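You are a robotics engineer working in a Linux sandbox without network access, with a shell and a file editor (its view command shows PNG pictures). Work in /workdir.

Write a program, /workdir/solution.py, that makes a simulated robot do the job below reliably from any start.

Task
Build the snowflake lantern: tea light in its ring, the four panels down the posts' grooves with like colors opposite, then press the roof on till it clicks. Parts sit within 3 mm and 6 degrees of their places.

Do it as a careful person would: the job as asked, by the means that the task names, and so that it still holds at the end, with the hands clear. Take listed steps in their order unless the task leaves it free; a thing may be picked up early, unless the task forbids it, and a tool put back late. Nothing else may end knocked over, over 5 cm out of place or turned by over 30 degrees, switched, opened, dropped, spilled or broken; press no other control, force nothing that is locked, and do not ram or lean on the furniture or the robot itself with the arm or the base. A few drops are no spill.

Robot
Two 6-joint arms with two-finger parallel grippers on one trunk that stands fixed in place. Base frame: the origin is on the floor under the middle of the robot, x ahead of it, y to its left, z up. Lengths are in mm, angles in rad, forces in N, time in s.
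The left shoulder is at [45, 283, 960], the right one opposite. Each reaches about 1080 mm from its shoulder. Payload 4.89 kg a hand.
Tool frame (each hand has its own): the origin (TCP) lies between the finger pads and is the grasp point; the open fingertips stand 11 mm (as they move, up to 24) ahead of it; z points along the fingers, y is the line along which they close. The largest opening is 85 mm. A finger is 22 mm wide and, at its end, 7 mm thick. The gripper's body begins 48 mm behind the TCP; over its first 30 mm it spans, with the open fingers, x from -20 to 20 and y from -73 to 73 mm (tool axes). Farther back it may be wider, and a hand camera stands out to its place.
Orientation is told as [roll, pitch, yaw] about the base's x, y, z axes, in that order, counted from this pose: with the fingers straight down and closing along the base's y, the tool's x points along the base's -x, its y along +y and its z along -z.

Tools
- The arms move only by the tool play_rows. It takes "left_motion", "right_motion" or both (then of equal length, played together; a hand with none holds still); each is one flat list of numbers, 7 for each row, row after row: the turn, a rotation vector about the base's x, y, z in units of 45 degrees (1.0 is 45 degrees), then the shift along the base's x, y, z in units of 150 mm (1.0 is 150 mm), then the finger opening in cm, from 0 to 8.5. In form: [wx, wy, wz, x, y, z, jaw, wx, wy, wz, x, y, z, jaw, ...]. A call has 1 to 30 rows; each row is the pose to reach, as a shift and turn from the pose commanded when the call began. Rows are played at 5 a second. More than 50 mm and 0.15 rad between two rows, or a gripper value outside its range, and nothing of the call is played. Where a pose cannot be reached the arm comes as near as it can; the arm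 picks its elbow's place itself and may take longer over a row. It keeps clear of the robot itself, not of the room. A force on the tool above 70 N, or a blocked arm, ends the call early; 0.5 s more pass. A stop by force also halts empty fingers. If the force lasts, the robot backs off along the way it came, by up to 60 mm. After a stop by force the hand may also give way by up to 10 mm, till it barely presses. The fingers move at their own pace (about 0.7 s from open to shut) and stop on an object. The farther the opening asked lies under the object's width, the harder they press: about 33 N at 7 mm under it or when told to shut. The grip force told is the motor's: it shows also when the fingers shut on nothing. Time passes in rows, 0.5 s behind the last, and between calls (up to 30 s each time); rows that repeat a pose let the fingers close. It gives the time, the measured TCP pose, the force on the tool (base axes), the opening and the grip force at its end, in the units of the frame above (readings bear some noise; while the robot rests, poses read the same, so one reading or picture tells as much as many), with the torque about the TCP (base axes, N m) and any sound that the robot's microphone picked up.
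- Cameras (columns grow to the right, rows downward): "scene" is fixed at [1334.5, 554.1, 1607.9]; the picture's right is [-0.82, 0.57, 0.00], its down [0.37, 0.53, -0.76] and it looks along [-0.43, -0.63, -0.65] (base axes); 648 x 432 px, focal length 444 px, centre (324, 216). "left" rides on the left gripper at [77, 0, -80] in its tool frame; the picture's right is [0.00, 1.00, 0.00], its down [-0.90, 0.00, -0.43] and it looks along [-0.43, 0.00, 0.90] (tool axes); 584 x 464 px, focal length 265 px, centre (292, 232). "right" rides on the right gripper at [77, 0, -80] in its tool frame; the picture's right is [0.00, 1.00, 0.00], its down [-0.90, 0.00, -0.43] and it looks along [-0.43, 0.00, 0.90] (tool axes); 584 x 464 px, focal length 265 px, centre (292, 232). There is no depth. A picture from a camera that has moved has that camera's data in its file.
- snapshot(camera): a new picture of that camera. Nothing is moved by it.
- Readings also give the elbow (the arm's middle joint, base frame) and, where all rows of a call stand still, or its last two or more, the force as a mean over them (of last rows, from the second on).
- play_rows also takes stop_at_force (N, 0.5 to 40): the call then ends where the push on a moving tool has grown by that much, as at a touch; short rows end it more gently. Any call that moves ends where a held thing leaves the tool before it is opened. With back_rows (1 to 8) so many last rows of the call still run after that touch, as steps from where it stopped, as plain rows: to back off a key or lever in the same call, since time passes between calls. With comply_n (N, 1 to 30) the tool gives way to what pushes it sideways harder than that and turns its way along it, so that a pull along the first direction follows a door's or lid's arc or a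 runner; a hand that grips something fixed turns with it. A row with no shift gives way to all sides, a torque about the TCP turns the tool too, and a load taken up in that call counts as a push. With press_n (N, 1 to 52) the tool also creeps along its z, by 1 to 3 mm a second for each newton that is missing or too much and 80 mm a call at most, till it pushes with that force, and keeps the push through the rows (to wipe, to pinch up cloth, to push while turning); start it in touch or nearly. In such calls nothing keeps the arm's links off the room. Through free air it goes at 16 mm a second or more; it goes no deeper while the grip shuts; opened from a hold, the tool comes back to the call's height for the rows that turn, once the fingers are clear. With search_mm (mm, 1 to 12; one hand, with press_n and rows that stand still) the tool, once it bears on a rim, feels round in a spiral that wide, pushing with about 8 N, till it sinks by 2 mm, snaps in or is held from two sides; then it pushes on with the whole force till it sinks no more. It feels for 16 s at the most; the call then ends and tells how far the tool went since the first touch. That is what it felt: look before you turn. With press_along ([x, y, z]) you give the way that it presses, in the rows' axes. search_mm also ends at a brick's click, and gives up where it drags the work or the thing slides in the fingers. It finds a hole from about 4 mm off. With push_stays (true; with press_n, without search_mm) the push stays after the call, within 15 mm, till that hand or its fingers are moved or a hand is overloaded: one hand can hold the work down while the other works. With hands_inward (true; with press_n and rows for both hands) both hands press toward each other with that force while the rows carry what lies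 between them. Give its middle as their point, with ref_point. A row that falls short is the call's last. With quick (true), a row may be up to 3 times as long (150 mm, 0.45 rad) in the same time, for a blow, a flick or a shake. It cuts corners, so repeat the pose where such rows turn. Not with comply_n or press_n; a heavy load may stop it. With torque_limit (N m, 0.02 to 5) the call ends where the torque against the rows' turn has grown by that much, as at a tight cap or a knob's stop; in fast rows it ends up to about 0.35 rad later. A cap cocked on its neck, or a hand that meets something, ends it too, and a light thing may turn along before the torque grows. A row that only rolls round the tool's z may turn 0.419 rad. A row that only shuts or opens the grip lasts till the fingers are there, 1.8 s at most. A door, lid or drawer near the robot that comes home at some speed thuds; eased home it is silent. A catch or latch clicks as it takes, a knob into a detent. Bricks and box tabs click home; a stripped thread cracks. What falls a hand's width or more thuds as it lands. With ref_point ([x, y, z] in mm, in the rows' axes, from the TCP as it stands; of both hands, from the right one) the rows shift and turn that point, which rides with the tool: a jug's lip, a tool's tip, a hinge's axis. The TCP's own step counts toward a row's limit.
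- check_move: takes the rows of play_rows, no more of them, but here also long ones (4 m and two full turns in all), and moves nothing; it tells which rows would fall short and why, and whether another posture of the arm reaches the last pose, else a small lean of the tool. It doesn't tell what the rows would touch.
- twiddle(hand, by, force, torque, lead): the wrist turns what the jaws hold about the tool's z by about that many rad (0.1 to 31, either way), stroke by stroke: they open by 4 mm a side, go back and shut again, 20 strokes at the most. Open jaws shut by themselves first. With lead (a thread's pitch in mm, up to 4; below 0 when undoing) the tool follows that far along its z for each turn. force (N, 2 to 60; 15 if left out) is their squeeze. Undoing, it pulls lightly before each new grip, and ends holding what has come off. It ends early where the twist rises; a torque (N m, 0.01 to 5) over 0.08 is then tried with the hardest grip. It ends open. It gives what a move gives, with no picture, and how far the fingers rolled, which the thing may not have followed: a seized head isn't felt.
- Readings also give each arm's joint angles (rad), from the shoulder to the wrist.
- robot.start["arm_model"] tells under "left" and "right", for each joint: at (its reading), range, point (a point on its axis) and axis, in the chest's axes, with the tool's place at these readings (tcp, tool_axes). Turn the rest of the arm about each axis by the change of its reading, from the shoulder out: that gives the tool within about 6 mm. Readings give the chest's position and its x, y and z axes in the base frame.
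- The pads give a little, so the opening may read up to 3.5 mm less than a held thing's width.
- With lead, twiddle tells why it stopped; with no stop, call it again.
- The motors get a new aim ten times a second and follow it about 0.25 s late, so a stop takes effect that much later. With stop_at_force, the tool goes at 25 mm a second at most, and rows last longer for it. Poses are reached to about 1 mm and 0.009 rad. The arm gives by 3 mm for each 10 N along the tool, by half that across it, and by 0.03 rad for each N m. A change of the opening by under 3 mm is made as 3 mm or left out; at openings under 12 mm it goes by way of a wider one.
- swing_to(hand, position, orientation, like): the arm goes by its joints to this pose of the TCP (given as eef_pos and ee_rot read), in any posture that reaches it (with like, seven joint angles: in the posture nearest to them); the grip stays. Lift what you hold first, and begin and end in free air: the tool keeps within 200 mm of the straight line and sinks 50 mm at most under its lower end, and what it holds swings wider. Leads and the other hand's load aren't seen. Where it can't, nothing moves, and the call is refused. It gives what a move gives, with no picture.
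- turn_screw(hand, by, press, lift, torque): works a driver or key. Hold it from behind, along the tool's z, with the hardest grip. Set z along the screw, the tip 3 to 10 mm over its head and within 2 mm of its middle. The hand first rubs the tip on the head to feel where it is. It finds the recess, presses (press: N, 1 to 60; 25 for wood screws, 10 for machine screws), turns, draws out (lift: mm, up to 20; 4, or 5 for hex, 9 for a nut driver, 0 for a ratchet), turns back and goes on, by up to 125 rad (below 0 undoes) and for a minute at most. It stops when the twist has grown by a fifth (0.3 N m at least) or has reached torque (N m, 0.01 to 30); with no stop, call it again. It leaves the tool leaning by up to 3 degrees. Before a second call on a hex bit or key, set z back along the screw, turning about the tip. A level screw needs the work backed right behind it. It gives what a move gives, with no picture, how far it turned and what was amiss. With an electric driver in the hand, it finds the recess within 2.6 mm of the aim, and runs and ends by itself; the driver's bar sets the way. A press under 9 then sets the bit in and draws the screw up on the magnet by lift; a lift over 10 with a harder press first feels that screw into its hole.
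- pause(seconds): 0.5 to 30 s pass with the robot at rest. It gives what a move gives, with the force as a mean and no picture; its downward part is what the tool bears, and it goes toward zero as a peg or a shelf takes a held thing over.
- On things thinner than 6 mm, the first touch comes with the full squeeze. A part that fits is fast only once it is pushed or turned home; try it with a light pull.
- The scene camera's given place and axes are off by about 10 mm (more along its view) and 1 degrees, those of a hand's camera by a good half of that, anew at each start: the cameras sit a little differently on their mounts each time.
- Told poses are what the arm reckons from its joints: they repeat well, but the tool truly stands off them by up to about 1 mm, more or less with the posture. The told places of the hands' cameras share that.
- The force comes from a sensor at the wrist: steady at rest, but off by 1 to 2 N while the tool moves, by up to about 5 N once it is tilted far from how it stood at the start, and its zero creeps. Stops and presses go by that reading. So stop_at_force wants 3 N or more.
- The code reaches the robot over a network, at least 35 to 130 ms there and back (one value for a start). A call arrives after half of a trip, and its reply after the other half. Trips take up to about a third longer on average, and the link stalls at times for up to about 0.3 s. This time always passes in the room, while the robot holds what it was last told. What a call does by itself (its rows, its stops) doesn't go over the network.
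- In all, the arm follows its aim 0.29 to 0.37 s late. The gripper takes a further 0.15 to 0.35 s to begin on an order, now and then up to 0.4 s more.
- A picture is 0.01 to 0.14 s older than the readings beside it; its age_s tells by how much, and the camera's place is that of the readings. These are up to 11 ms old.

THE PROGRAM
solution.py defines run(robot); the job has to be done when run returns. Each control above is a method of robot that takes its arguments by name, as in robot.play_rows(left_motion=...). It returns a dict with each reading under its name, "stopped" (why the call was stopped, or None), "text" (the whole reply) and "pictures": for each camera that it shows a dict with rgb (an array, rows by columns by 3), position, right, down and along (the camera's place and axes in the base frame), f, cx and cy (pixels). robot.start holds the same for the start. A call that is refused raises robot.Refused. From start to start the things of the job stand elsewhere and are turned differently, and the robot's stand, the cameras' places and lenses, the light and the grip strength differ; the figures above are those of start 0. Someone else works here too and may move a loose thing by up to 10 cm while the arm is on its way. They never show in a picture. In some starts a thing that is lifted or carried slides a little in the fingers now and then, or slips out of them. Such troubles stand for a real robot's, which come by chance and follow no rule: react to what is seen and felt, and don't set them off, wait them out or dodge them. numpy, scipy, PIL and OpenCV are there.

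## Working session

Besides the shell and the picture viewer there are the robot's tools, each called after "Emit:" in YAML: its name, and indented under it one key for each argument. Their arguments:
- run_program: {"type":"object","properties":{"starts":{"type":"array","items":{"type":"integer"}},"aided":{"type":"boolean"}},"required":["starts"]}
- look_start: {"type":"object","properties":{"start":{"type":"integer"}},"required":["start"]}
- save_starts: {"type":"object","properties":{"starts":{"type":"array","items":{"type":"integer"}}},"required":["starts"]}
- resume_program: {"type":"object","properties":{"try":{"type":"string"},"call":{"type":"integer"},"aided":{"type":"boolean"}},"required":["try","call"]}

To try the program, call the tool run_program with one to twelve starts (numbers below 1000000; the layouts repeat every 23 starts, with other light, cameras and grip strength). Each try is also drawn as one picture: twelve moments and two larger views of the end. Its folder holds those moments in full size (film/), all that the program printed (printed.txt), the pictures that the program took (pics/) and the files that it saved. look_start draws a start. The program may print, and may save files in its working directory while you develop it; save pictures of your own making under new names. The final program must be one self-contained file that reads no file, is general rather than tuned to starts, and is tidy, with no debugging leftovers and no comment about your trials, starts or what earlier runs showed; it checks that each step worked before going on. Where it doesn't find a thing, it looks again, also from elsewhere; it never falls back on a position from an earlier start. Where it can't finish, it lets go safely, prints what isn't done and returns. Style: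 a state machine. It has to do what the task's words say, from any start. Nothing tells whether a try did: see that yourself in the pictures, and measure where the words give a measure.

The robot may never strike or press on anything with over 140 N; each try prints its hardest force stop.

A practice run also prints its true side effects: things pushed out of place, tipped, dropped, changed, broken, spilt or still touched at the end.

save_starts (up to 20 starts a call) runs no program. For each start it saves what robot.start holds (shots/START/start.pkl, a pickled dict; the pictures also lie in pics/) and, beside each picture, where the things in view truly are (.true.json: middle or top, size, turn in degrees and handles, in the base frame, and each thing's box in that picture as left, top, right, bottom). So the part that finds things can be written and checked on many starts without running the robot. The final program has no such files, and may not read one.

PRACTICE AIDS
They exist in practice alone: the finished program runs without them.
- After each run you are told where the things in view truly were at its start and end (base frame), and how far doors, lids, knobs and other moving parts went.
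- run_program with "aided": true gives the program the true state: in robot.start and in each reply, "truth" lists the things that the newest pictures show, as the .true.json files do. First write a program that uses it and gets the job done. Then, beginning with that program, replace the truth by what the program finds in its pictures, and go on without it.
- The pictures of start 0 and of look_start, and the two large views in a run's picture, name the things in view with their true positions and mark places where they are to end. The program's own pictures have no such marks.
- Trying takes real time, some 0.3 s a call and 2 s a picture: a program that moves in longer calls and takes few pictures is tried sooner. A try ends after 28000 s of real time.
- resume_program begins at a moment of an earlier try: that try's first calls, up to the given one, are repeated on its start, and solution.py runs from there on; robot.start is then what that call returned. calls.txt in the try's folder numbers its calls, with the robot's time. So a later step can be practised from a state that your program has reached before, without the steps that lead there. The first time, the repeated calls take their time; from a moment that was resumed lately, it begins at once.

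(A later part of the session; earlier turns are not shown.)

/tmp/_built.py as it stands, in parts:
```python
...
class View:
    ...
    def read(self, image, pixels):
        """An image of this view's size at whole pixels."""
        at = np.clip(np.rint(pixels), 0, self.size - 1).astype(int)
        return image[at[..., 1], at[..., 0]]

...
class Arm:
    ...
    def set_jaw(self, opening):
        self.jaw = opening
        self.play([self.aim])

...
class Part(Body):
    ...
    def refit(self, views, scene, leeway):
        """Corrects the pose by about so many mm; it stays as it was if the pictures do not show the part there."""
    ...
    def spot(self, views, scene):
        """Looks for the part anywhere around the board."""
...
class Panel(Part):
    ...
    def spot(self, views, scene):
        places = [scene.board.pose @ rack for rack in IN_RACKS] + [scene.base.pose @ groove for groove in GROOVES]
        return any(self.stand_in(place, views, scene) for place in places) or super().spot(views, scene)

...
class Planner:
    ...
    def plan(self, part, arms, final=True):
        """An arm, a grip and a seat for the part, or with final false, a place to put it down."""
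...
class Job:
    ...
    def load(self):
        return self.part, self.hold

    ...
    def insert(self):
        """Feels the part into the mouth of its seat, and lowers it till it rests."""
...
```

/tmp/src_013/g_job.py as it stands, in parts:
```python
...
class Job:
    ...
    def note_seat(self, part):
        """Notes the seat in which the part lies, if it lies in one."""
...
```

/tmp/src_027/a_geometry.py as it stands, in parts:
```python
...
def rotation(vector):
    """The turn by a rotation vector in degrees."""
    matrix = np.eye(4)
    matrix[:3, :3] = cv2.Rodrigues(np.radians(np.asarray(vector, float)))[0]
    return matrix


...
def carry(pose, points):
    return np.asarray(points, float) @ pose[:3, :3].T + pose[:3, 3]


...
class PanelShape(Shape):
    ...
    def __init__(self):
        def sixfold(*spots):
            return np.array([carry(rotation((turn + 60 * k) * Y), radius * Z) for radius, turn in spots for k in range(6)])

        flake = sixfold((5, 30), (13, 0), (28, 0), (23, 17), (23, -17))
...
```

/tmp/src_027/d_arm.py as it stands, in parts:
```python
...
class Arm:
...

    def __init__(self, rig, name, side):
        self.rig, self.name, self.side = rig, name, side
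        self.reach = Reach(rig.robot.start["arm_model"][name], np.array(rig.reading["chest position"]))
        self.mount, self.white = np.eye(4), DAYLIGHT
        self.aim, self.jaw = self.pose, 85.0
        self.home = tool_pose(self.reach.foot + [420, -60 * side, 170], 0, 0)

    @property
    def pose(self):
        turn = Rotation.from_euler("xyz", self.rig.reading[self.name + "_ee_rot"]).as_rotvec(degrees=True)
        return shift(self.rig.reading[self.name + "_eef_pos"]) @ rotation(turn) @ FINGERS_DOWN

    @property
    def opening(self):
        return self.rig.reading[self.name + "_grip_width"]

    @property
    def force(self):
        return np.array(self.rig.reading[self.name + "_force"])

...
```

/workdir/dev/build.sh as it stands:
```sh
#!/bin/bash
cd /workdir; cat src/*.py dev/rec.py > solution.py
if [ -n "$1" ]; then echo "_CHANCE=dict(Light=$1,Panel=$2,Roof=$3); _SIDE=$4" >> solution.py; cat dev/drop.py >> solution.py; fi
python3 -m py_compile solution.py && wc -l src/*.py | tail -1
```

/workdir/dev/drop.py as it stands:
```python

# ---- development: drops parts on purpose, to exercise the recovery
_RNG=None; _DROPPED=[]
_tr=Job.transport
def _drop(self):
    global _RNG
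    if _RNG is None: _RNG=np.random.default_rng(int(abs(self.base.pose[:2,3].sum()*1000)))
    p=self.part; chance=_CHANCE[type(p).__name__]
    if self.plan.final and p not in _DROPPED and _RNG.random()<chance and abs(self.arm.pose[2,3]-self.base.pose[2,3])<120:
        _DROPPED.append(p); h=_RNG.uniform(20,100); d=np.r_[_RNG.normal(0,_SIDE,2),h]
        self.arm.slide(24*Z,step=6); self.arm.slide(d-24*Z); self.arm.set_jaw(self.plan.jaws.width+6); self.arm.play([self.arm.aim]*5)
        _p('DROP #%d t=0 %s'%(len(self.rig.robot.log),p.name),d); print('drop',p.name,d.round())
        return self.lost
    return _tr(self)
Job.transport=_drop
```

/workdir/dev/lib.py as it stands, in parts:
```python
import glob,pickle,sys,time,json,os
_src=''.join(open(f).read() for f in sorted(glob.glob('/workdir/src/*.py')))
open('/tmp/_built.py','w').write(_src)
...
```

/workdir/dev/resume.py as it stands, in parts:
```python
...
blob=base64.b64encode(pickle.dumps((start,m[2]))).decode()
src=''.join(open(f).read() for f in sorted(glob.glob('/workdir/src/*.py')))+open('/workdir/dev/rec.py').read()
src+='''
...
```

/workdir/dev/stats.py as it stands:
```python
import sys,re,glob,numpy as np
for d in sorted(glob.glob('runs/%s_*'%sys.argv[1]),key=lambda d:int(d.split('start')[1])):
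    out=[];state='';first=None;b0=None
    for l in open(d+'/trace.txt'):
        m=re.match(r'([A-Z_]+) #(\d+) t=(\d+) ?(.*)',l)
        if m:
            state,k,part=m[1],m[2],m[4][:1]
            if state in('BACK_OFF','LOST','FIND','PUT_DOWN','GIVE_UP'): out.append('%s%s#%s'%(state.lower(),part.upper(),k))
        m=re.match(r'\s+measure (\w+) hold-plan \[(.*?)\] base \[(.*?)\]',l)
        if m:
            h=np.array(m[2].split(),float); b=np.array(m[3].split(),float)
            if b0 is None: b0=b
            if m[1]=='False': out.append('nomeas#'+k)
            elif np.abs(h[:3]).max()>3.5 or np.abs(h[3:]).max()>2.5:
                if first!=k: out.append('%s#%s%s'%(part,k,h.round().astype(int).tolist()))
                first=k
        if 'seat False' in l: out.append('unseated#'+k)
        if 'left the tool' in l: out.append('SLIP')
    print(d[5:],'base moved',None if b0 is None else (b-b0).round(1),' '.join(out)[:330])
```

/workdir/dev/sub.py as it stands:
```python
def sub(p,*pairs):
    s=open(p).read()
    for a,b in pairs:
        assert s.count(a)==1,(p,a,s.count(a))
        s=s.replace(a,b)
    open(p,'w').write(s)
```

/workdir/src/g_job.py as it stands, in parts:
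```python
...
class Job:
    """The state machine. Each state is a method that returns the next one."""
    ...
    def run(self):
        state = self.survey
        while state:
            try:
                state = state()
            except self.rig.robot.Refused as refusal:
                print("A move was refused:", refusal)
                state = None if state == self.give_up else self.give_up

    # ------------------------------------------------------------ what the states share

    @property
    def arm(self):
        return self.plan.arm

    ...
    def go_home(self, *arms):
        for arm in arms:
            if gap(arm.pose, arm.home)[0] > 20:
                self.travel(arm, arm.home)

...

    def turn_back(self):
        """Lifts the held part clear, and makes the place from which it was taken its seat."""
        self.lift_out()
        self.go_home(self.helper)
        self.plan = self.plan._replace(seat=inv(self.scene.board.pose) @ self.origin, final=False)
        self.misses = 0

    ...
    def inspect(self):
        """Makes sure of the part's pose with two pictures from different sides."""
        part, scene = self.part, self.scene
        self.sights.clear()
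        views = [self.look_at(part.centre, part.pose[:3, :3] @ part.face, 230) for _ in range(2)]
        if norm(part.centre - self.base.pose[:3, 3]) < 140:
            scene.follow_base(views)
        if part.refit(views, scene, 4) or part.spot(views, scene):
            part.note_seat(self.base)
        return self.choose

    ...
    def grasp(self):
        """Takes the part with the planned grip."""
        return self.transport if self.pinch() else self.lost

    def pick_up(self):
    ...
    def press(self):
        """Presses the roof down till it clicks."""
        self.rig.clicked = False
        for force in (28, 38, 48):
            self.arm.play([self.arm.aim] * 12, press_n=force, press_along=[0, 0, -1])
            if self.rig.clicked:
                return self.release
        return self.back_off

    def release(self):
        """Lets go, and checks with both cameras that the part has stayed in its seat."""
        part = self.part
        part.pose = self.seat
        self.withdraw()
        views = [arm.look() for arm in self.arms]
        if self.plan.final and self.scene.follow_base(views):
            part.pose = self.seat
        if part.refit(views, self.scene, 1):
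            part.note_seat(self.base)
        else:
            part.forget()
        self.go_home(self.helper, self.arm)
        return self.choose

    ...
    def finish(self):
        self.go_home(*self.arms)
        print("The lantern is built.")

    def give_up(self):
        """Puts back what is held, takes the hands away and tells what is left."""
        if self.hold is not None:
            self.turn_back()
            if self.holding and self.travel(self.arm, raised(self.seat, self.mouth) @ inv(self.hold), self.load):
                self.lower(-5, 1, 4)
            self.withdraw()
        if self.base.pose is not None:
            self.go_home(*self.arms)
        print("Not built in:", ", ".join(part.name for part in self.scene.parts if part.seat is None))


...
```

View /workdir/v/a.png

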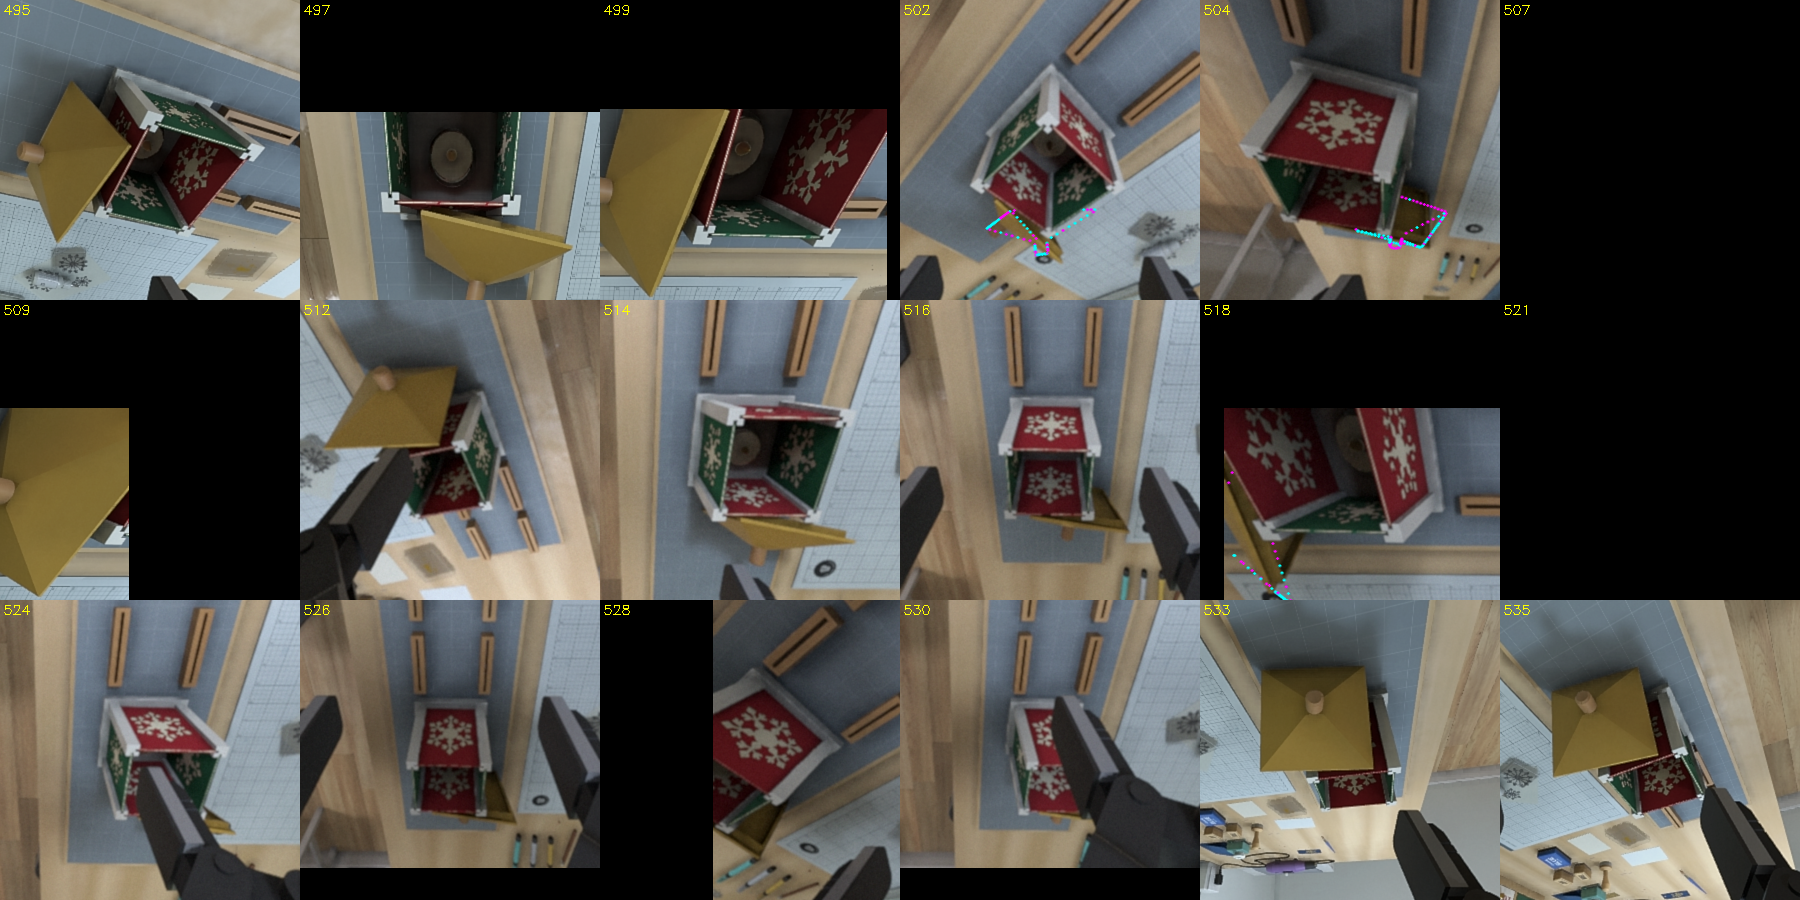

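```bash
cd /workdir && cp /tmp/src_027/e_parts.py src/e_parts.py && python3 - <<'E'
import sys; sys.path.insert(0,'dev')
from sub import sub
sub('src/a_geometry.py',
("""            return np.array([carry(rotation((turn + 60 * k) * Y), radius * Z) for radius, turn in spots for k in range(6)])
""","""            return np.array([carry(rotation((turn + sixth) * Y), radius * Z)
                             for radius, turn in spots for sixth in range(0, 360, 60)])
"""))
import glob
for i,f in enumerate(sorted(glob.glob('src/*.py'))):
    s=open(f).read().strip('\n')+'\n'
    open(f,'w').write(('\n\n' if i else '')+s)
E
cat src/*.py > /tmp/final.py; python3 -m pyflakes /tmp/final.py; python3 -m pycodestyle --max-line-length=120 /tmp/final.py 2>&1 | head; awk 'length>120{print FILENAME": "FNR}' /tmp/final.py; grep -n -B3 "^# -----" /tmp/final.py | head -60
python3 - <<'E'
import ast,re
s=open('/tmp/final.py').read()
names=[]
for n in ast.walk(ast.parse(s)):
    if isinstance(n,(ast.FunctionDef,ast.ClassDef)): names.append(n.name)
    if isinstance(n,ast.Name) and isinstance(n.ctx,ast.Store): names.append(n.id)
    if isinstance(n,ast.Attribute) and isinstance(n.ctx,ast.Store): names.append(n.attr)
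    if isinstance(n,ast.alias): names.append(n.asname or n.name)
print([n for n in set(names) if len(re.findall(r'\b%s\b'%re.escape(n),s))<2])
print('force uses',re.findall(r'.*\.force\b.*',s))
E
```

```text
python3.13: No module named pycodestyle
18-from scipy.spatial.distance import cdist
19-from scipy.spatial.transform import Rotation
20-
21:# ---------------------------------------------------------------- poses
--
81-    return np.arange(-count, count + 1) * float(step)
82-
83-
84:# ---------------------------------------------------------------- shapes
--
309-    return least
310-
311-
312:# ---------------------------------------------------------------- fitting shapes to pictures
--
546-    return [mm] * 3 + [degrees] * 3
547-
548-
549:# ---------------------------------------------------------------- finding the lantern
--
616-    return base
617-
618-
619:# ---------------------------------------------------------------- arms
--
771-        return self.arms[arm is self.arms[0]]
772-
773-
774:# ---------------------------------------------------------------- the parts
--
1104-        return False
1105-
1106-
1107:# ---------------------------------------------------------------- planning
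--
1291-        return helper.home
1292-
1293-
1294:# ---------------------------------------------------------------- the job
['__iter__']
force uses []
python3.13: No module named pyflakes
```

```bash
cd /workdir && python3 - <<'E'
import sys; sys.path.insert(0,'dev')
from sub import sub
sub('src/d_arm.py',('''    @property
    def force(self):
        return np.array(self.rig.reading[self.name + "_force"])

''',''))
sub('dev/rec.py',("_S=[]\n","_S=[]\nArm.force=property(lambda s: np.array(s.rig.reading[s.name+'_force']))\n"))
E
python3 dev/resume.py 027_start169 185 && python3 -m py_compile solution.py; sed -n 184,189p runs/027_start169/calls.txt | cut -c1-150
```

```text
state after 185 inspect
184 371.5 s play_rows
185 371.6 s snapshot
186 374.2 s play_rows
187 374.3 s snapshot
188 375.4 s play_rows
189 381.0 s play_rows
```

Emit:
resume_program:
  try: "027_start169"
  call: 185

```text
start 169: the program ran to its end; ended at 558 s after 126 calls; force stops 0; side effects: none; picture: runs/028_start169/film.png
truly, at the start (base frame, mm): battery tea light middle [750.0, -209.0, 826.0], turned 58.0 degrees; red lantern panel middle [794.0, 172.0, 856.0], turned -90.0 degrees; green lantern panel middle [882.0, 172.0, 856.0], turned -90.0 degrees; red lantern panel middle [882.0, 64.0, 856.0], turned -90.0 degrees; green lantern panel middle [794.0, 64.0, 856.0], turned -90.0 degrees; lantern roof middle [874.0, -198.0, 837.0], turned 14.0 degrees; lantern base middle [838.0, -50.0, 862.0], turned -90.0 degrees
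truly, at the end (base frame, mm): red lantern panel middle [798.0, -50.0, 868.0], turned -90.0 degrees; green lantern panel middle [838.0, -9.0, 868.0], turned 0.0 degrees; red lantern panel middle [880.0, -50.0, 868.0], turned -90.0 degrees; green lantern panel middle [838.0, -91.0, 868.0], turned -180.0 degrees; lantern roof middle [838.0, -50.0, 938.0], turned -1.0 degrees
The lantern is built.
t=558 calls=127 {'find': 1, 'approach': 3, 'back_off': 1, 'lost': 1, 'pick_up': 2}
```

```bash
cd /workdir && grep -v -E "conf|base |steer|lower|measure" runs/028_start169/trace.txt | cut -c1-150 | head -40;  python3 - <<E
import pickle,numpy as np
log=pickle.load(open('runs/028_start169/log.pkl','rb'))
for i in range(2,30):
    n,kw,r=log[i]
    if n=='snapshot': continue
    a='left' if 'left_motion' in kw else 'right'
    m=np.array(kw.get(a+'_motion',[0]*7)).reshape(-1,7)
    print(i,n,a,len(m),{k:v for k,v in kw.items() if 'motion' not in k},r.get(a+'_eef_pos'),r.get(a+'_ee_rot'),r.get(a+'_grip_width'),r.get(a+'_grip_force'),r.get(a+'_force'))
E
```

```text
CHOOSE #1 t=0 red panel
APPROACH #1 t=0 red panel
   plan left c0.7 lean110 z53 rest None ('red panel', (array([757., 151., 817.]), 72))
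PICK_UP #3 t=374 red panel
     [call 4] stopped in row 29 (left hand): the force on the tool changed by as much as was asked; the  | None
   width 75.9 force [-1.2  0.3  4.5]
HOLD_OUT #6 t=383 red panel
     [call 6] stopped in row 5 (left hand): the held thing left the tool; the commanded pose is now the  | None
   width 74.4 force [1.2 1.4 0.5]
LOST #7 t=385 red panel
CHOOSE #10 t=392 red panel
FIND #10 t=392 red panel
   ('red panel', (array([763., 151., 818.]), 71)) 
INSPECT #12 t=396 red panel
   ('red panel', (array([762., 151., 818.]), 71)) 
CHOOSE #16 t=402 red panel
APPROACH #16 t=402 red panel
   plan left c0.8 lean110 z53 rest None ('red panel', (array([762., 151., 818.]), 70))
PICK_UP #18 t=405 red panel
   width 75.9 force [-1.9  1.8  7.9]
HOLD_OUT #21 t=415 red panel
   width 75.9 force [ 2.   3.2 -4. ]
TAKE_OVER #24 t=422 red panel
   width 2.1 force [0.1 0.4 0.9]
TRANSPORT #35 t=440 red panel
WATCH #38 t=446 red panel
   eye [-316.8   74.1  197.3] w 2.1
ALIGN #39 t=450 red panel
INSERT #53 t=460 red panel
     [call 55] stopped in row 11 (right hand): the force on the tool changed by as much as was asked; the | None
RELEASE #56 t=472 red panel
   seat True [-0.   0.2  0.5 -0.2  0.2  0. ]
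CHOOSE #62 t=483 red panel
APPROACH #62 t=483 roof
   plan right c0.8 lean5 z64 final [0. 0.] ('roof', (array([ 874., -198.,  830.]), 0))
GRASP #64 t=487 roof
   width 15.6 force [0.1 0.3 0.5]
TRANSPORT #68 t=492 roof
WATCH #71 t=497 roof
   eye [ -0.  238.3 182.2] w 15.6
3 play_rows left 2 {} [758.8, 150.1, 852.5] [0.015, -0.665, -0.037] 82.4 0.1 [1.3, 0.9, 0.7]
4 play_rows left 29 {'stop_at_force': 3} [758.6, 150.5, 826.7] [0.012, -0.665, -0.035] 82.4 0.2 [1.3, 0.7, 1.6]
5 play_rows left 1 {} [757.7, 149.8, 828.2] [0.005, -0.665, -0.033] 75.9 4.9 [-1.2, 0.3, 4.5]
6 play_rows left 5 {} [758.8, 150.8, 850.1] [0.014, -0.665, -0.035] 74.4 0.0 [1.2, 1.4, 0.5]
7 play_rows left 1 {} [758.8, 150.8, 850.2] [0.014, -0.667, -0.035] 82.4 0.1 [1.3, 1.2, 0.6]
8 play_rows left 4 {} [758.4, 150.9, 961.8] [0.014, -0.665, -0.035] 82.4 0.0 [1.6, 1.1, 0.7]
9 play_rows left 14 {} [480.2, 359.7, 1130.3] [-0.001, -0.004, 0.0] 82.4 0.1 [0.2, 0.1, -0.7]
10 play_rows left 18 {} [757.2, 138.8, 1069.2] [-0.002, 0.003, -1.569] 85.3 0.1 [-0.7, 0.2, -0.1]
12 play_rows left 6 {} [762.4, 123.2, 963.6] [0.0, -0.002, -1.569] 85.3 0.1 [-0.2, 0.0, 0.4]
14 play_rows left 14 {} [716.7, 163.6, 962.7] [0.002, -0.524, -0.262] 85.3 0.0 [0.8, 1.2, 0.1]
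16 play_rows left 7 {} [763.4, 150.8, 875.2] [0.007, -0.687, -0.03] 82.4 0.0 [1.3, 1.2, 0.9]
18 play_rows left 2 {} [762.8, 150.3, 855.4] [0.007, -0.687, -0.03] 82.4 0.1 [1.4, 0.9, 1.0]
19 play_rows left 30 {'stop_at_force': 3} [763.2, 150.1, 826.1] [-0.002, -0.694, -0.024] 82.4 0.1 [1.8, 1.5, 3.3]
20 play_rows left 1 {} [761.7, 150.2, 827.8] [-0.002, -0.694, -0.024] 75.9 3.7 [-1.9, 1.8, 7.9]
21 play_rows left 4 {} [763.0, 150.8, 849.2] [-0.002, -0.694, -0.024] 75.9 3.9 [1.3, 1.2, 0.6]
22 play_rows left 4 {} [763.1, 150.8, 985.8] [-0.002, -0.693, -0.024] 75.9 4.2 [1.0, 1.0, 0.6]
23 play_rows left 14 {} [737.7, 20.1, 1016.3] [-0.007, -1.216, -1.22] 75.9 3.9 [2.0, 3.2, -4.0]
24 play_rows right 11 {} [760.5, -40.3, 1081.2] [0.7, -0.002, 0.358] 23.7 0.0 [0.6, 0.7, 0.0]
27 play_rows right 1 {} [759.6, -42.2, 1078.4] [0.651, 0.0, 0.347] 23.7 0.0 [0.1, 0.9, 0.7]
28 play_rows right 2 {} [755.1, -29.7, 1061.3] [0.642, 0.004, 0.347] 23.7 0.1 [-0.1, 0.5, 0.4]
29 play_rows right 12 {'stop_at_force': 5} [745.6, -3.6, 1023.4] [0.644, 0.004, 0.347] 23.7 0.1 [-0.1, 0.2, 0.7]
```

```bash
cd /workdir && dev/build.sh
```

```text
 1717 total
```

Emit:
run_program:
  starts: [171,172,173,174,175,176,177,178,179,180,181,182]

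```text
start 171: the program ran to its end; ended at 357 s after 189 calls; force stops 0; side effects: none; picture: runs/029_start171/film.png
truly, at the start (base frame, mm): battery tea light middle [680.0, 47.0, 823.0], turned 176.0 degrees; red lantern panel middle [744.0, 172.0, 856.0], turned -90.0 degrees; green lantern panel middle [832.0, 172.0, 856.0], turned -90.0 degrees; red lantern panel middle [832.0, 64.0, 856.0], turned -90.0 degrees; green lantern panel middle [744.0, 64.0, 856.0], turned -90.0 degrees; lantern roof middle [733.0, -267.0, 837.0], turned -102.0 degrees; lantern base middle [788.0, -50.0, 862.0], turned -90.0 degrees; lantern project board middle [788.0, -50.0, 812.0], turned -90.0 degrees
truly, at the end (base frame, mm): green lantern panel middle [788.0, -9.0, 868.0], turned 0.0 degrees; red lantern panel middle [747.0, -50.0, 868.0], turned 90.0 degrees; green lantern panel middle [788.0, -91.0, 868.0], turned 0.0 degrees; lantern roof middle [788.0, -50.0, 938.0], turned -90.0 degrees
The lantern is built.
t=356 calls=190 {'approach': 6}

start 172: the program ran to its end; ended at 369 s after 198 calls; force stops 0; side effects: none; picture: runs/029_start172/film.png
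truly, at the start (base frame, mm): battery tea light middle [926.0, 109.0, 826.0], turned 70.0 degrees; red lantern panel middle [794.0, 272.0, 856.0], turned -90.0 degrees; green lantern panel middle [882.0, 272.0, 856.0], turned -90.0 degrees; red lantern panel middle [882.0, 164.0, 856.0], turned -90.0 degrees; green lantern panel middle [794.0, 164.0, 856.0], turned -90.0 degrees; lantern roof middle [866.0, -100.0, 837.0], turned 93.0 degrees
truly, at the end (base frame, mm): green lantern panel middle [838.0, 9.0, 868.0], turned 0.0 degrees; red lantern panel middle [797.0, 51.0, 868.0], turned -90.0 degrees; green lantern panel middle [839.0, 91.0, 868.0], turned 0.0 degrees; lantern roof middle [838.0, 50.0, 938.0], turned 89.0 degrees
The lantern is built.
t=369 calls=199 {'approach': 6}

start 173: the program ran to its end; ended at 353 s after 199 calls; force stops 0; side effects: none; picture: runs/029_start173/film.png
truly, at the start (base frame, mm): battery tea light middle [861.0, -210.0, 826.0], turned -49.0 degrees; red lantern panel middle [744.0, 122.0, 856.0], turned -90.0 degrees; green lantern panel middle [832.0, 122.0, 856.0], turned -90.0 degrees; red lantern panel middle [832.0, 14.0, 856.0], turned -90.0 degrees; green lantern panel middle [744.0, 14.0, 856.0], turned -90.0 degrees; lantern roof middle [776.0, -393.0, 836.0], turned 135.0 degrees; lantern base middle [788.0, -100.0, 862.0], turned -90.0 degrees
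truly, at the end (base frame, mm): red lantern panel middle [788.0, -141.0, 868.0], turned -180.0 degrees; green lantern panel middle [747.0, -100.0, 868.0], turned -90.0 degrees; red lantern panel middle [788.0, -59.0, 868.0], turned 180.0 degrees; green lantern panel middle [829.0, -100.0, 868.0], turned 90.0 degrees; lantern roof middle [788.0, -100.0, 938.0], turned 180.0 degrees
The lantern is built.
t=353 calls=200 {'approach': 6}

start 174: the program ran to its end; ended at 358 s after 180 calls; force stops 0; side effects: none; picture: runs/029_start174/film.png
truly, at the start (base frame, mm): battery tea light middle [913.0, -275.0, 826.0], turned 21.0 degrees; red lantern panel middle [794.0, 122.0, 856.0], turned -90.0 degrees; green lantern panel middle [882.0, 122.0, 856.0], turned -90.0 degrees; red lantern panel middle [882.0, 14.0, 856.0], turned -90.0 degrees; green lantern panel middle [794.0, 14.0, 856.0], turned -90.0 degrees; lantern roof middle [805.0, -387.0, 837.0], turned -88.0 degrees; lantern base middle [838.0, -100.0, 862.0], turned -90.0 degrees; lantern project board middle [838.0, -100.0, 812.0], turned -90.0 degrees
truly, at the end (base frame, mm): red lantern panel middle [797.0, -100.0, 868.0], turned 90.0 degrees; green lantern panel middle [838.0, -59.0, 868.0], turned 0.0 degrees; red lantern panel middle [879.0, -100.0, 868.0], turned -90.0 degrees; green lantern panel middle [838.0, -141.0, 868.0], turned 0.0 degrees; lantern roof middle [838.0, -100.0, 938.0], turned -90.0 degrees
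The lantern is built.
t=358 calls=181 {'approach': 6}

start 175: the program ran to its end; ended at 354 s after 186 calls; force stops 0; side effects: none; picture: runs/029_start175/film.png
truly, at the start (base frame, mm): battery tea light middle [731.0, -257.0, 823.0], turned 92.0 degrees; red lantern panel middle [794.0, 72.0, 856.0], turned -90.0 degrees; green lantern panel middle [882.0, 72.0, 856.0], turned -90.0 degrees; red lantern panel middle [882.0, -36.0, 856.0], turned -90.0 degrees; green lantern panel middle [794.0, -36.0, 856.0], turned -90.0 degrees; lantern roof middle [917.0, -349.0, 837.0], turned 48.0 degrees
truly, at the end (base frame, mm): red lantern panel middle [797.0, -150.0, 868.0], turned 90.0 degrees; green lantern panel middle [839.0, -109.0, 868.0], turned 0.0 degrees; lantern roof middle [838.0, -150.0, 938.0], turned 90.0 degrees
The lantern is built.
t=354 calls=187 {'approach': 6}

start 176: the program ran to its end; ended at 338 s after 191 calls; force stops 0; side effects: none; picture: runs/029_start176/film.png
truly, at the start (base frame, mm): battery tea light middle [722.0, -112.0, 821.0], turned 37.0 degrees; red lantern panel middle [794.0, 222.0, 856.0], turned -90.0 degrees; green lantern panel middle [882.0, 222.0, 856.0], turned -90.0 degrees; red lantern panel middle [882.0, 114.0, 856.0], turned -90.0 degrees; green lantern panel middle [794.0, 114.0, 856.0], turned -90.0 degrees; lantern roof middle [899.0, -205.0, 837.0], turned -125.0 degrees; lantern base middle [838.0, 0.0, 862.0], turned -90.0 degrees; lantern project board middle [838.0, 0.0, 812.0], turned -90.0 degrees
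truly, at the end (base frame, mm): red lantern panel middle [879.0, 0.0, 868.0], turned -90.0 degrees; green lantern panel middle [837.0, 41.0, 868.0], turned 0.0 degrees; red lantern panel middle [796.0, -1.0, 868.0], turned -90.0 degrees; green lantern panel middle [838.0, -41.0, 868.0], turned -180.0 degrees; lantern roof middle [838.0, 0.0, 938.0], turned -90.0 degrees
The lantern is built.
t=338 calls=192 {'approach': 6}

start 177: the program ran to its end; ended at 347 s after 181 calls; force stops 0; side effects: none; picture: runs/029_start177/film.png
truly, at the start (base frame, mm): battery tea light middle [830.0, 113.0, 826.0], turned 131.0 degrees; red lantern panel middle [694.0, 272.0, 856.0], turned -90.0 degrees; green lantern panel middle [782.0, 272.0, 856.0], turned -90.0 degrees; red lantern panel middle [782.0, 164.0, 856.0], turned -90.0 degrees; green lantern panel middle [694.0, 164.0, 856.0], turned -90.0 degrees; lantern roof middle [830.0, -127.0, 837.0], turned 24.0 degrees; lantern base middle [738.0, 50.0, 862.0], turned -90.0 degrees; lantern project board middle [738.0, 50.0, 812.0], turned -90.0 degrees
truly, at the end (base frame, mm): red lantern panel middle [779.0, 49.0, 868.0], turned -90.0 degrees; green lantern panel middle [738.0, 9.0, 868.0], turned 0.0 degrees; red lantern panel middle [697.0, 50.0, 868.0], turned -90.0 degrees; green lantern panel middle [738.0, 90.0, 868.0], turned 0.0 degrees; lantern roof middle [738.0, 50.0, 938.0], turned 0.0 degrees
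The lantern is built.
t=347 calls=182 {'approach': 6}

start 178: the program ran to its end; ended at 342 s after 174 calls; force stops 0; side effects: none; picture: runs/029_start178/film.png
truly, at the start (base frame, mm): battery tea light middle [800.0, -253.0, 826.0], turned 81.0 degrees; red lantern panel middle [694.0, 72.0, 856.0], turned -90.0 degrees; green lantern panel middle [782.0, 72.0, 856.0], turned -90.0 degrees; red lantern panel middle [782.0, -36.0, 856.0], turned -90.0 degrees; green lantern panel middle [694.0, -36.0, 856.0], turned -90.0 degrees; lantern roof middle [679.0, -328.0, 837.0], turned 37.0 degrees; lantern base middle [738.0, -150.0, 862.0], turned -90.0 degrees; lantern project board middle [738.0, -150.0, 812.0], turned -90.0 degrees
truly, at the end (base frame, mm): red lantern panel middle [779.0, -150.0, 868.0], turned 90.0 degrees; green lantern panel middle [738.0, -191.0, 868.0], turned 0.0 degrees; red lantern panel middle [697.0, -151.0, 868.0], turned -90.0 degrees; green lantern panel middle [738.0, -109.0, 868.0], turned 0.0 degrees; lantern roof middle [738.0, -150.0, 938.0], turned 0.0 degrees; lantern base middle [738.0, -150.0, 862.0], turned -90.0 degrees
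The lantern is built.
t=342 calls=175 {'approach': 6}

start 179: the program ran to its end; ended at 340 s after 177 calls; force stops 0; side effects: none; picture: runs/029_start179/film.png
truly, at the start (base frame, mm): battery tea light middle [837.0, 30.0, 826.0], turned 116.0 degrees; red lantern panel middle [794.0, 122.0, 856.0], turned -90.0 degrees; green lantern panel middle [882.0, 122.0, 856.0], turned -90.0 degrees; red lantern panel middle [882.0, 14.0, 856.0], turned -90.0 degrees; green lantern panel middle [794.0, 14.0, 856.0], turned -90.0 degrees; lantern roof middle [893.0, -329.0, 837.0], turned 148.0 degrees; lantern base middle [838.0, -100.0, 862.0], turned -90.0 degrees
truly, at the end (base frame, mm): red lantern panel middle [798.0, -100.0, 868.0], turned -90.0 degrees; green lantern panel middle [839.0, -59.0, 868.0], turned 0.0 degrees; lantern roof middle [839.0, -100.0, 938.0], turned 179.0 degrees
The lantern is built.
t=340 calls=178 {'approach': 6}

start 180: the program ran to its end; ended at 352 s after 194 calls; force stops 0; side effects: none; picture: runs/029_start180/film.png
truly, at the start (base frame, mm): battery tea light middle [724.0, -108.0, 822.0], turned -48.0 degrees; red lantern panel middle [794.0, 172.0, 856.0], turned -90.0 degrees; green lantern panel middle [882.0, 172.0, 856.0], turned -90.0 degrees; red lantern panel middle [882.0, 64.0, 856.0], turned -90.0 degrees; green lantern panel middle [794.0, 64.0, 856.0], turned -90.0 degrees; lantern roof middle [830.0, -313.0, 837.0], turned 132.0 degrees; lantern base middle [838.0, -50.0, 862.0], turned -90.0 degrees
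truly, at the end (base frame, mm): red lantern panel middle [879.0, -50.0, 868.0], turned -90.0 degrees; green lantern panel middle [838.0, -9.0, 868.0], turned 0.0 degrees; red lantern panel middle [797.0, -50.0, 868.0], turned -90.0 degrees; green lantern panel middle [838.0, -91.0, 868.0], turned 0.0 degrees; lantern roof middle [838.0, -50.0, 938.0], turned 90.0 degrees
The lantern is built.
t=352 calls=195 {'approach': 6}

start 181: the program ran to its end; ended at 347 s after 191 calls; force stops 0; side effects: none; picture: runs/029_start181/film.png
truly, at the start (base frame, mm): battery tea light middle [770.0, -158.0, 826.0], turned 104.0 degrees; red lantern panel middle [794.0, 172.0, 856.0], turned -90.0 degrees; green lantern panel middle [882.0, 172.0, 856.0], turned -90.0 degrees; red lantern panel middle [882.0, 64.0, 856.0], turned -90.0 degrees; green lantern panel middle [794.0, 64.0, 856.0], turned -90.0 degrees; lantern roof middle [823.0, -316.0, 837.0], turned -147.0 degrees; lantern base middle [838.0, -50.0, 862.0], turned -90.0 degrees
truly, at the end (base frame, mm): red lantern panel middle [879.0, -50.0, 868.0], turned -90.0 degrees; green lantern panel middle [838.0, -9.0, 868.0], turned 0.0 degrees; red lantern panel middle [797.0, -50.0, 868.0], turned -90.0 degrees; lantern roof middle [838.0, -50.0, 938.0], turned -180.0 degrees
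The lantern is built.
t=347 calls=192 {'approach': 6, 'back_off': 1}

start 182: the program ran to its end; ended at 350 s after 183 calls; force stops 0; side effects: none; picture: runs/029_start182/film.png
truly, at the start (base frame, mm): battery tea light middle [845.0, -194.0, 826.0], turned -17.0 degrees; red lantern panel middle [794.0, 122.0, 856.0], turned -90.0 degrees; green lantern panel middle [882.0, 122.0, 856.0], turned -90.0 degrees; red lantern panel middle [882.0, 14.0, 856.0], turned -90.0 degrees; green lantern panel middle [794.0, 14.0, 856.0], turned -90.0 degrees; lantern roof middle [825.0, -337.0, 837.0], turned 78.0 degrees
truly, at the end (base frame, mm): red lantern panel middle [797.0, -100.0, 868.0], turned -90.0 degrees; green lantern panel middle [838.0, -59.0, 868.0], turned 0.0 degrees; green lantern panel middle [838.0, -141.0, 868.0], turned 0.0 degrees; lantern roof middle [838.0, -100.0, 938.0], turned 90.0 degrees
The lantern is built.
t=350 calls=184 {'approach': 6}
```

```bash
cd /workdir && python3 dev/stats.py 029; for d in runs/029_*; do grep -B2 -A6 "^PRESS" $d/trace.txt | grep -E "lower|call|seat|conf" | cut -c1-120 | tr '\n' '|' | cut -c1-330; echo; done
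```

```text
029_start171 base moved [ 0.6 -0.2  0.1] g#117[1, 1, -23, 0, 0, 0]
029_start172 base moved [-0.2  0.5 -0.1] g#122[-2, -1, -4, 0, 2, 0] r#152[0, 0, -22, 0, 1, 0]
029_start173 base moved [-0.8  0.5  0.1] 
029_start174 base moved [ 0.2 -0.2 -0.3] 
029_start175 base moved [0.5 0.  0.1] 
029_start176 base moved [-0.5 -0.7 -0.1] g#117[-1, 0, -4, 0, 1, 0] r#143[-1, 0, -4, 0, 0, 0]
029_start177 base moved [ 0.2 -0.1  0.2] r#60[4, 1, -1, 0, 0, 0]
029_start178 base moved [-0.1 -0.4  0.3] 
029_start179 base moved [0.8 0.4 0. ] 
029_start180 base moved [ 0.4 -0.1  0.2] g#88[1, 0, -25, 0, 0, 0]
029_start181 base moved [0.2 0.5 0.2] back_offG#122
029_start182 base moved [ 0.  -0.1  0.1] 
     [call 182] stopped in row 14 (right hand): the force on the tool changed by as much as was asked; the | None|   lower -0.7 True h=1.0 [-0.5 -0.3  0.1]|     [call 183] None | snap|      conf roof True 0.74/116 0.88/113 {'yellow': 0.98}|   seat True [ 0.2 -0.2 -0.2 -0.2 -0.3 -0.1]|

     [call 191] stopped in row 15 (right hand): the force on the tool changed by as much as was asked; the | None|   lower -0.7 True h=1.1 [-0.6  0.3  1.3]|     [call 192] None | snap|      conf roof True 0.91/87 0.83/126 {'yellow': 0.98}|   seat True [ 0.6  0.7  0.1  0.3 -0.4  0.2]|

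     [call 192] stopped in row 4 (right hand): the force on the tool changed by as much as was asked; the  | None|   lower -5.0 True h=1.0 [-0.2  0.3  1.4]|     [call 193] None | snap|      conf roof True 0.76/115 0.84/117 {'yellow': 1.0}|   seat True [ 0.6 -0.1 -0.5  0.7 -0.1 -0.2]|

     [call 173] stopped in row 5 (right hand): the force on the tool changed by as much as was asked; the  | None|   lower -5.0 True h=1.1 [0.7 0.2 1.8]|     [call 174] None | snap|      conf roof True 0.90/116 0.91/113 {'yellow': 1.0}|   seat True [0.4 0.3 0.2 0.  0.  0.1]|

     [call 179] stopped in row 15 (right hand): the force on the tool changed by as much as was asked; the | None|   lower -0.7 True h=1.6 [ 0.3 -0.9  0.8]|     [call 180] None | snap|      conf roof True 0.80/115 0.80/118 {'yellow': 1.0}|   seat True [ 0.4 -0.  -0.3  0.3 -0.1 -0. ]|

     [call 184] stopped in row 14 (right hand): the force on the tool changed by as much as was asked; the | None|   lower -0.7 True h=1.6 [ 0.5 -0.6  0.6]|     [call 185] None | snap|      conf roof True 0.88/89 0.89/127 {'yellow': 0.98}|   seat True [ 0.5  0.1 -0.1  0.3 -0.  -0.2]|

     [call 174] stopped in row 14 (right hand): the force on the tool changed by as much as was asked; the | None|   lower -0.7 True h=1.0 [ 0.4 -0.1  1.6]|     [call 175] None | snap|      conf roof True 0.75/114 0.91/113 {'yellow': 1.0}|   seat True [ 0.5 -0.2  0.1 -0.1  0.1  0.1]|

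     [call 167] stopped in row 15 (right hand): the force on the tool changed by as much as was asked; the | None|   lower -0.7 True h=1.6 [-0.8 -0.3  1.4]|     [call 168] None | snap|      conf roof True 0.91/116 0.87/114 {'yellow': 1.0}|   seat True [ 0.4 -0.1 -0.1 -0.1  0.1  0. ]|

     [call 170] stopped in row 15 (right hand): the force on the tool changed by as much as was asked; the | None|   lower -0.7 True h=0.9 [0.6 0.1 1.1]|     [call 171] None | snap|      conf roof True 0.81/115 0.90/119 {'yellow': 1.0}|   seat True [ 0.5 -0.4 -0.1  0.2 -0.3 -0.4]|

     [call 187] stopped in row 5 (right hand): the force on the tool changed by as much as was asked; the  | None|   lower -5.0 True h=1.4 [0.6 0.3 0.8]|     [call 188] None | snap|      conf roof True 0.81/116 0.89/121 {'yellow': 0.98}|   seat True [ 0.5 -0.4  0.1 -0.2  0.1  0.3]|

     [call 184] stopped in row 5 (right hand): the force on the tool changed by as much as was asked; the  | None|   lower -5.0 True h=1.0 [-0.1 -0.1  1.7]|     [call 185] None | snap|      conf roof True 0.59/114 0.89/119 {'yellow': 0.98}|   seat True [ 0.5 -0.4 -0.4 -0.5  0.  -0.2]|

     [call 176] stopped in row 4 (right hand): the force on the tool changed by as much as was asked; the  | None|   lower -5.0 True h=1.1 [0.  0.2 1.6]|     [call 177] None | snap|      conf roof True 0.96/115 0.91/110 {'yellow': 0.98}|   seat True [0.1 0.1 0.4 0.  0.1 0.6]|
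```

```bash
cd /workdir && python3 - <<'E'
import sys; sys.path.insert(0,'dev')
from sub import sub
sub('src/g_job.py',
('''                state = None if state == self.give_up else self.give_up
''','''                state = None if state == self.give_up else self.give_up
        missing = ", ".join(part.name for part in self.scene.parts if part.seat is None)
        print("Not built in: " + missing if missing else "The lantern is built.")
'''),
('''        self.go_home(*self.arms)
        print("The lantern is built.")
''','''        """Takes the hands clear of the lantern."""
        self.go_home(*self.arms)
'''),
('''        """Puts back what is held, takes the hands away and tells what is left."""''','''        """Puts back what is held, and takes the hands away."""'''),
('''        if self.base.pose is not None:
            self.go_home(*self.arms)
        print("Not built in:", ", ".join(part.name for part in self.scene.parts if part.seat is None))
''','''        if self.base.pose is not None:
            self.go_home(*self.arms)
'''),
('''        self.rig.clicked = False
        for force''','''        for force'''),
('''        """Takes the part with the planned grip."""
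''','''        """Takes the part with the planned grip."""
        self.rig.clicked = False
'''),
('''        if part.refit(views, scene, 4) or part.spot(views, scene):
            part.note_seat(self.base)
''','''        if part.refit(views, scene, 4) or part.spot(views, scene):
            self.note_seat()
'''),
('''        if part.refit(views, self.scene, 1):
            part.note_seat(self.base)
''','''        if part.refit(views, self.scene, 1):
            self.note_seat()
'''),
('''    def turn_back(self):''','''    def note_seat(self):
        """Notes whether the part, as just seen, is built in. The roof is so only after its click."""
        if self.part is not self.scene.roof or self.rig.clicked:
            self.part.note_seat(self.base)

    def turn_back(self):'''),
)
E
grep -h -o "| [a-z, ]*$" runs/0[12]*/trace.txt | sort | uniq -c
grep -n "^RELEASE.*roof\|^PRESS\|^INSERT.*roof" runs/029_start178/trace.txt
cat > /tmp/extra.py <<'E'

_press=Job.press; _once=[]
def _skip(self):
    if _once: return _press(self)
    _once.append(1); self.arm.set_jaw(self.plan.jaws.open); return self.lost
Job.press=_skip
E
grep -n "^CHOOSE" runs/029_start178/trace.txt | tail -3
```

```text
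     79 | snap
     21 | thud
      1 | thud, thud
162:INSERT #167 t=323 roof
165:PRESS #168 t=327 roof
167:RELEASE #169 t=330 roof
119:CHOOSE #119 t=247 green panel
145:CHOOSE #147 t=297 red panel
171:CHOOSE #175 t=342 roof
```

```bash
cd /workdir && python3 dev/resume.py 029_start178 146 /tmp/extra.py && python3 -m py_compile solution.py
```

```text
state after 146 release
```

Emit:
resume_program:
  try: "029_start178"
  call: 146

```text
start 178: the program ran to its end; ended at 1006 s after 259 calls; force stops 0; side effects: none; picture: runs/030_start178/film.png
truly, at the start (base frame, mm): battery tea light middle [800.0, -253.0, 826.0], turned 81.0 degrees; red lantern panel middle [694.0, 72.0, 856.0], turned -90.0 degrees; green lantern panel middle [782.0, 72.0, 856.0], turned -90.0 degrees; red lantern panel middle [782.0, -36.0, 856.0], turned -90.0 degrees; green lantern panel middle [694.0, -36.0, 856.0], turned -90.0 degrees; lantern roof middle [679.0, -328.0, 837.0], turned 37.0 degrees; lantern base middle [738.0, -150.0, 862.0], turned -90.0 degrees; lantern project board middle [738.0, -150.0, 812.0], turned -90.0 degrees
truly, at the end (base frame, mm): red lantern panel middle [779.0, -150.0, 868.0], turned 90.0 degrees; green lantern panel middle [738.0, -191.0, 868.0], turned 0.0 degrees; red lantern panel middle [697.0, -151.0, 868.0], turned -90.0 degrees; green lantern panel middle [737.0, -109.0, 868.0], turned 0.0 degrees; lantern roof middle [738.0, -150.0, 939.0], turned 1.0 degrees; lantern base middle [738.0, -150.0, 862.0], turned -90.0 degrees
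Not built in: roof
t=1006 calls=260 {'find': 13, 'approach': 1, 'lost': 1}
```

```bash
cd /workdir && grep -v -E "conf|base " runs/030_start178/trace.txt | cut -c1-150
```

```text
CHOOSE #1 t=0 red panel
APPROACH #1 t=0 roof
   plan right c0.0 lean0 z63 final [0. 0.] ('roof', (array([ 679., -329.,  829.]), 0))
GRASP #3 t=301 roof
   width 16.1 force [-0.2  0.   0.4]
TRANSPORT #7 t=306 roof
WATCH #10 t=312 roof
   eye [ -0.5 238.9 182.5] w 16.1
ALIGN #11 t=316 roof
   steer True #24 off 0.45 [-0.3 -0.  10.4 -0.1 -0.1  0.2]
INSERT #26 t=328 roof
     [call 26] stopped in row 14 (right hand): the force on the tool changed by as much as was asked; the | None
   lower -0.7 True h=1.3 [ 0.  -0.2  0.9]
LOST #28 t=333 roof
CHOOSE #32 t=344 roof
FIND #32 t=344 roof
   ('roof', (array([ 657., -154.,  829.]), 1)) 
INSPECT #50 t=386 roof
   ('roof', None) 
CHOOSE #56 t=404 roof
FIND #56 t=404 roof
   ('roof', (array([ 660., -154.,  833.]), 1)) 
INSPECT #74 t=452 roof
   ('roof', None) 
CHOOSE #80 t=470 roof
FIND #80 t=470 roof
   ('roof', (array([ 766., -214.,  822.]), 6)) 
INSPECT #89 t=500 roof
   ('roof', None) 
CHOOSE #94 t=512 roof
FIND #94 t=512 roof
   ('roof', (array([ 760., -202.,  842.]), 2)) 
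INSPECT #103 t=542 roof
   ('roof', None) 
CHOOSE #108 t=555 roof
FIND #108 t=555 roof
   ('roof', (array([ 764., -210.,  830.]), 9)) 
INSPECT #117 t=584 roof
   ('roof', None) 
CHOOSE #122 t=597 roof
FIND #122 t=597 roof
   ('roof', (array([ 768., -214.,  814.]), 15)) 
INSPECT #131 t=626 roof
   ('roof', None) 
CHOOSE #137 t=642 roof
FIND #137 t=642 roof
   ('roof', (array([ 760., -200.,  847.]), 6)) 
INSPECT #147 t=674 roof
   ('roof', None) 
CHOOSE #153 t=691 roof
FIND #153 t=691 roof
   ('roof', (array([ 764., -211.,  828.]), 1)) 
INSPECT #163 t=722 roof
   ('roof', None) 
CHOOSE #168 t=735 roof
FIND #168 t=735 roof
   ('roof', (array([ 656., -155.,  829.]), 1)) 
INSPECT #186 t=783 roof
   ('roof', None) 
CHOOSE #192 t=801 roof
FIND #192 t=801 roof
   ('roof', (array([ 707., -154.,  823.]), 1)) 
INSPECT #198 t=823 roof
   ('roof', None) 
CHOOSE #204 t=840 roof
FIND #204 t=840 roof
   ('roof', (array([ 655., -154.,  827.]), 1)) 
INSPECT #222 t=885 roof
   ('roof', None) 
CHOOSE #228 t=902 roof
FIND #228 t=902 roof
   ('roof', (array([ 760., -202.,  847.]), 9)) 
INSPECT #237 t=933 roof
   ('roof', None) 
CHOOSE #243 t=949 roof
FIND #243 t=949 roof
   ('roof', (array([ 763., -198.,  847.]), 7)) 
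INSPECT #253 t=982 roof
   ('roof', None) 
CHOOSE #259 t=998 roof
GIVE_UP #259 t=998 roof
```

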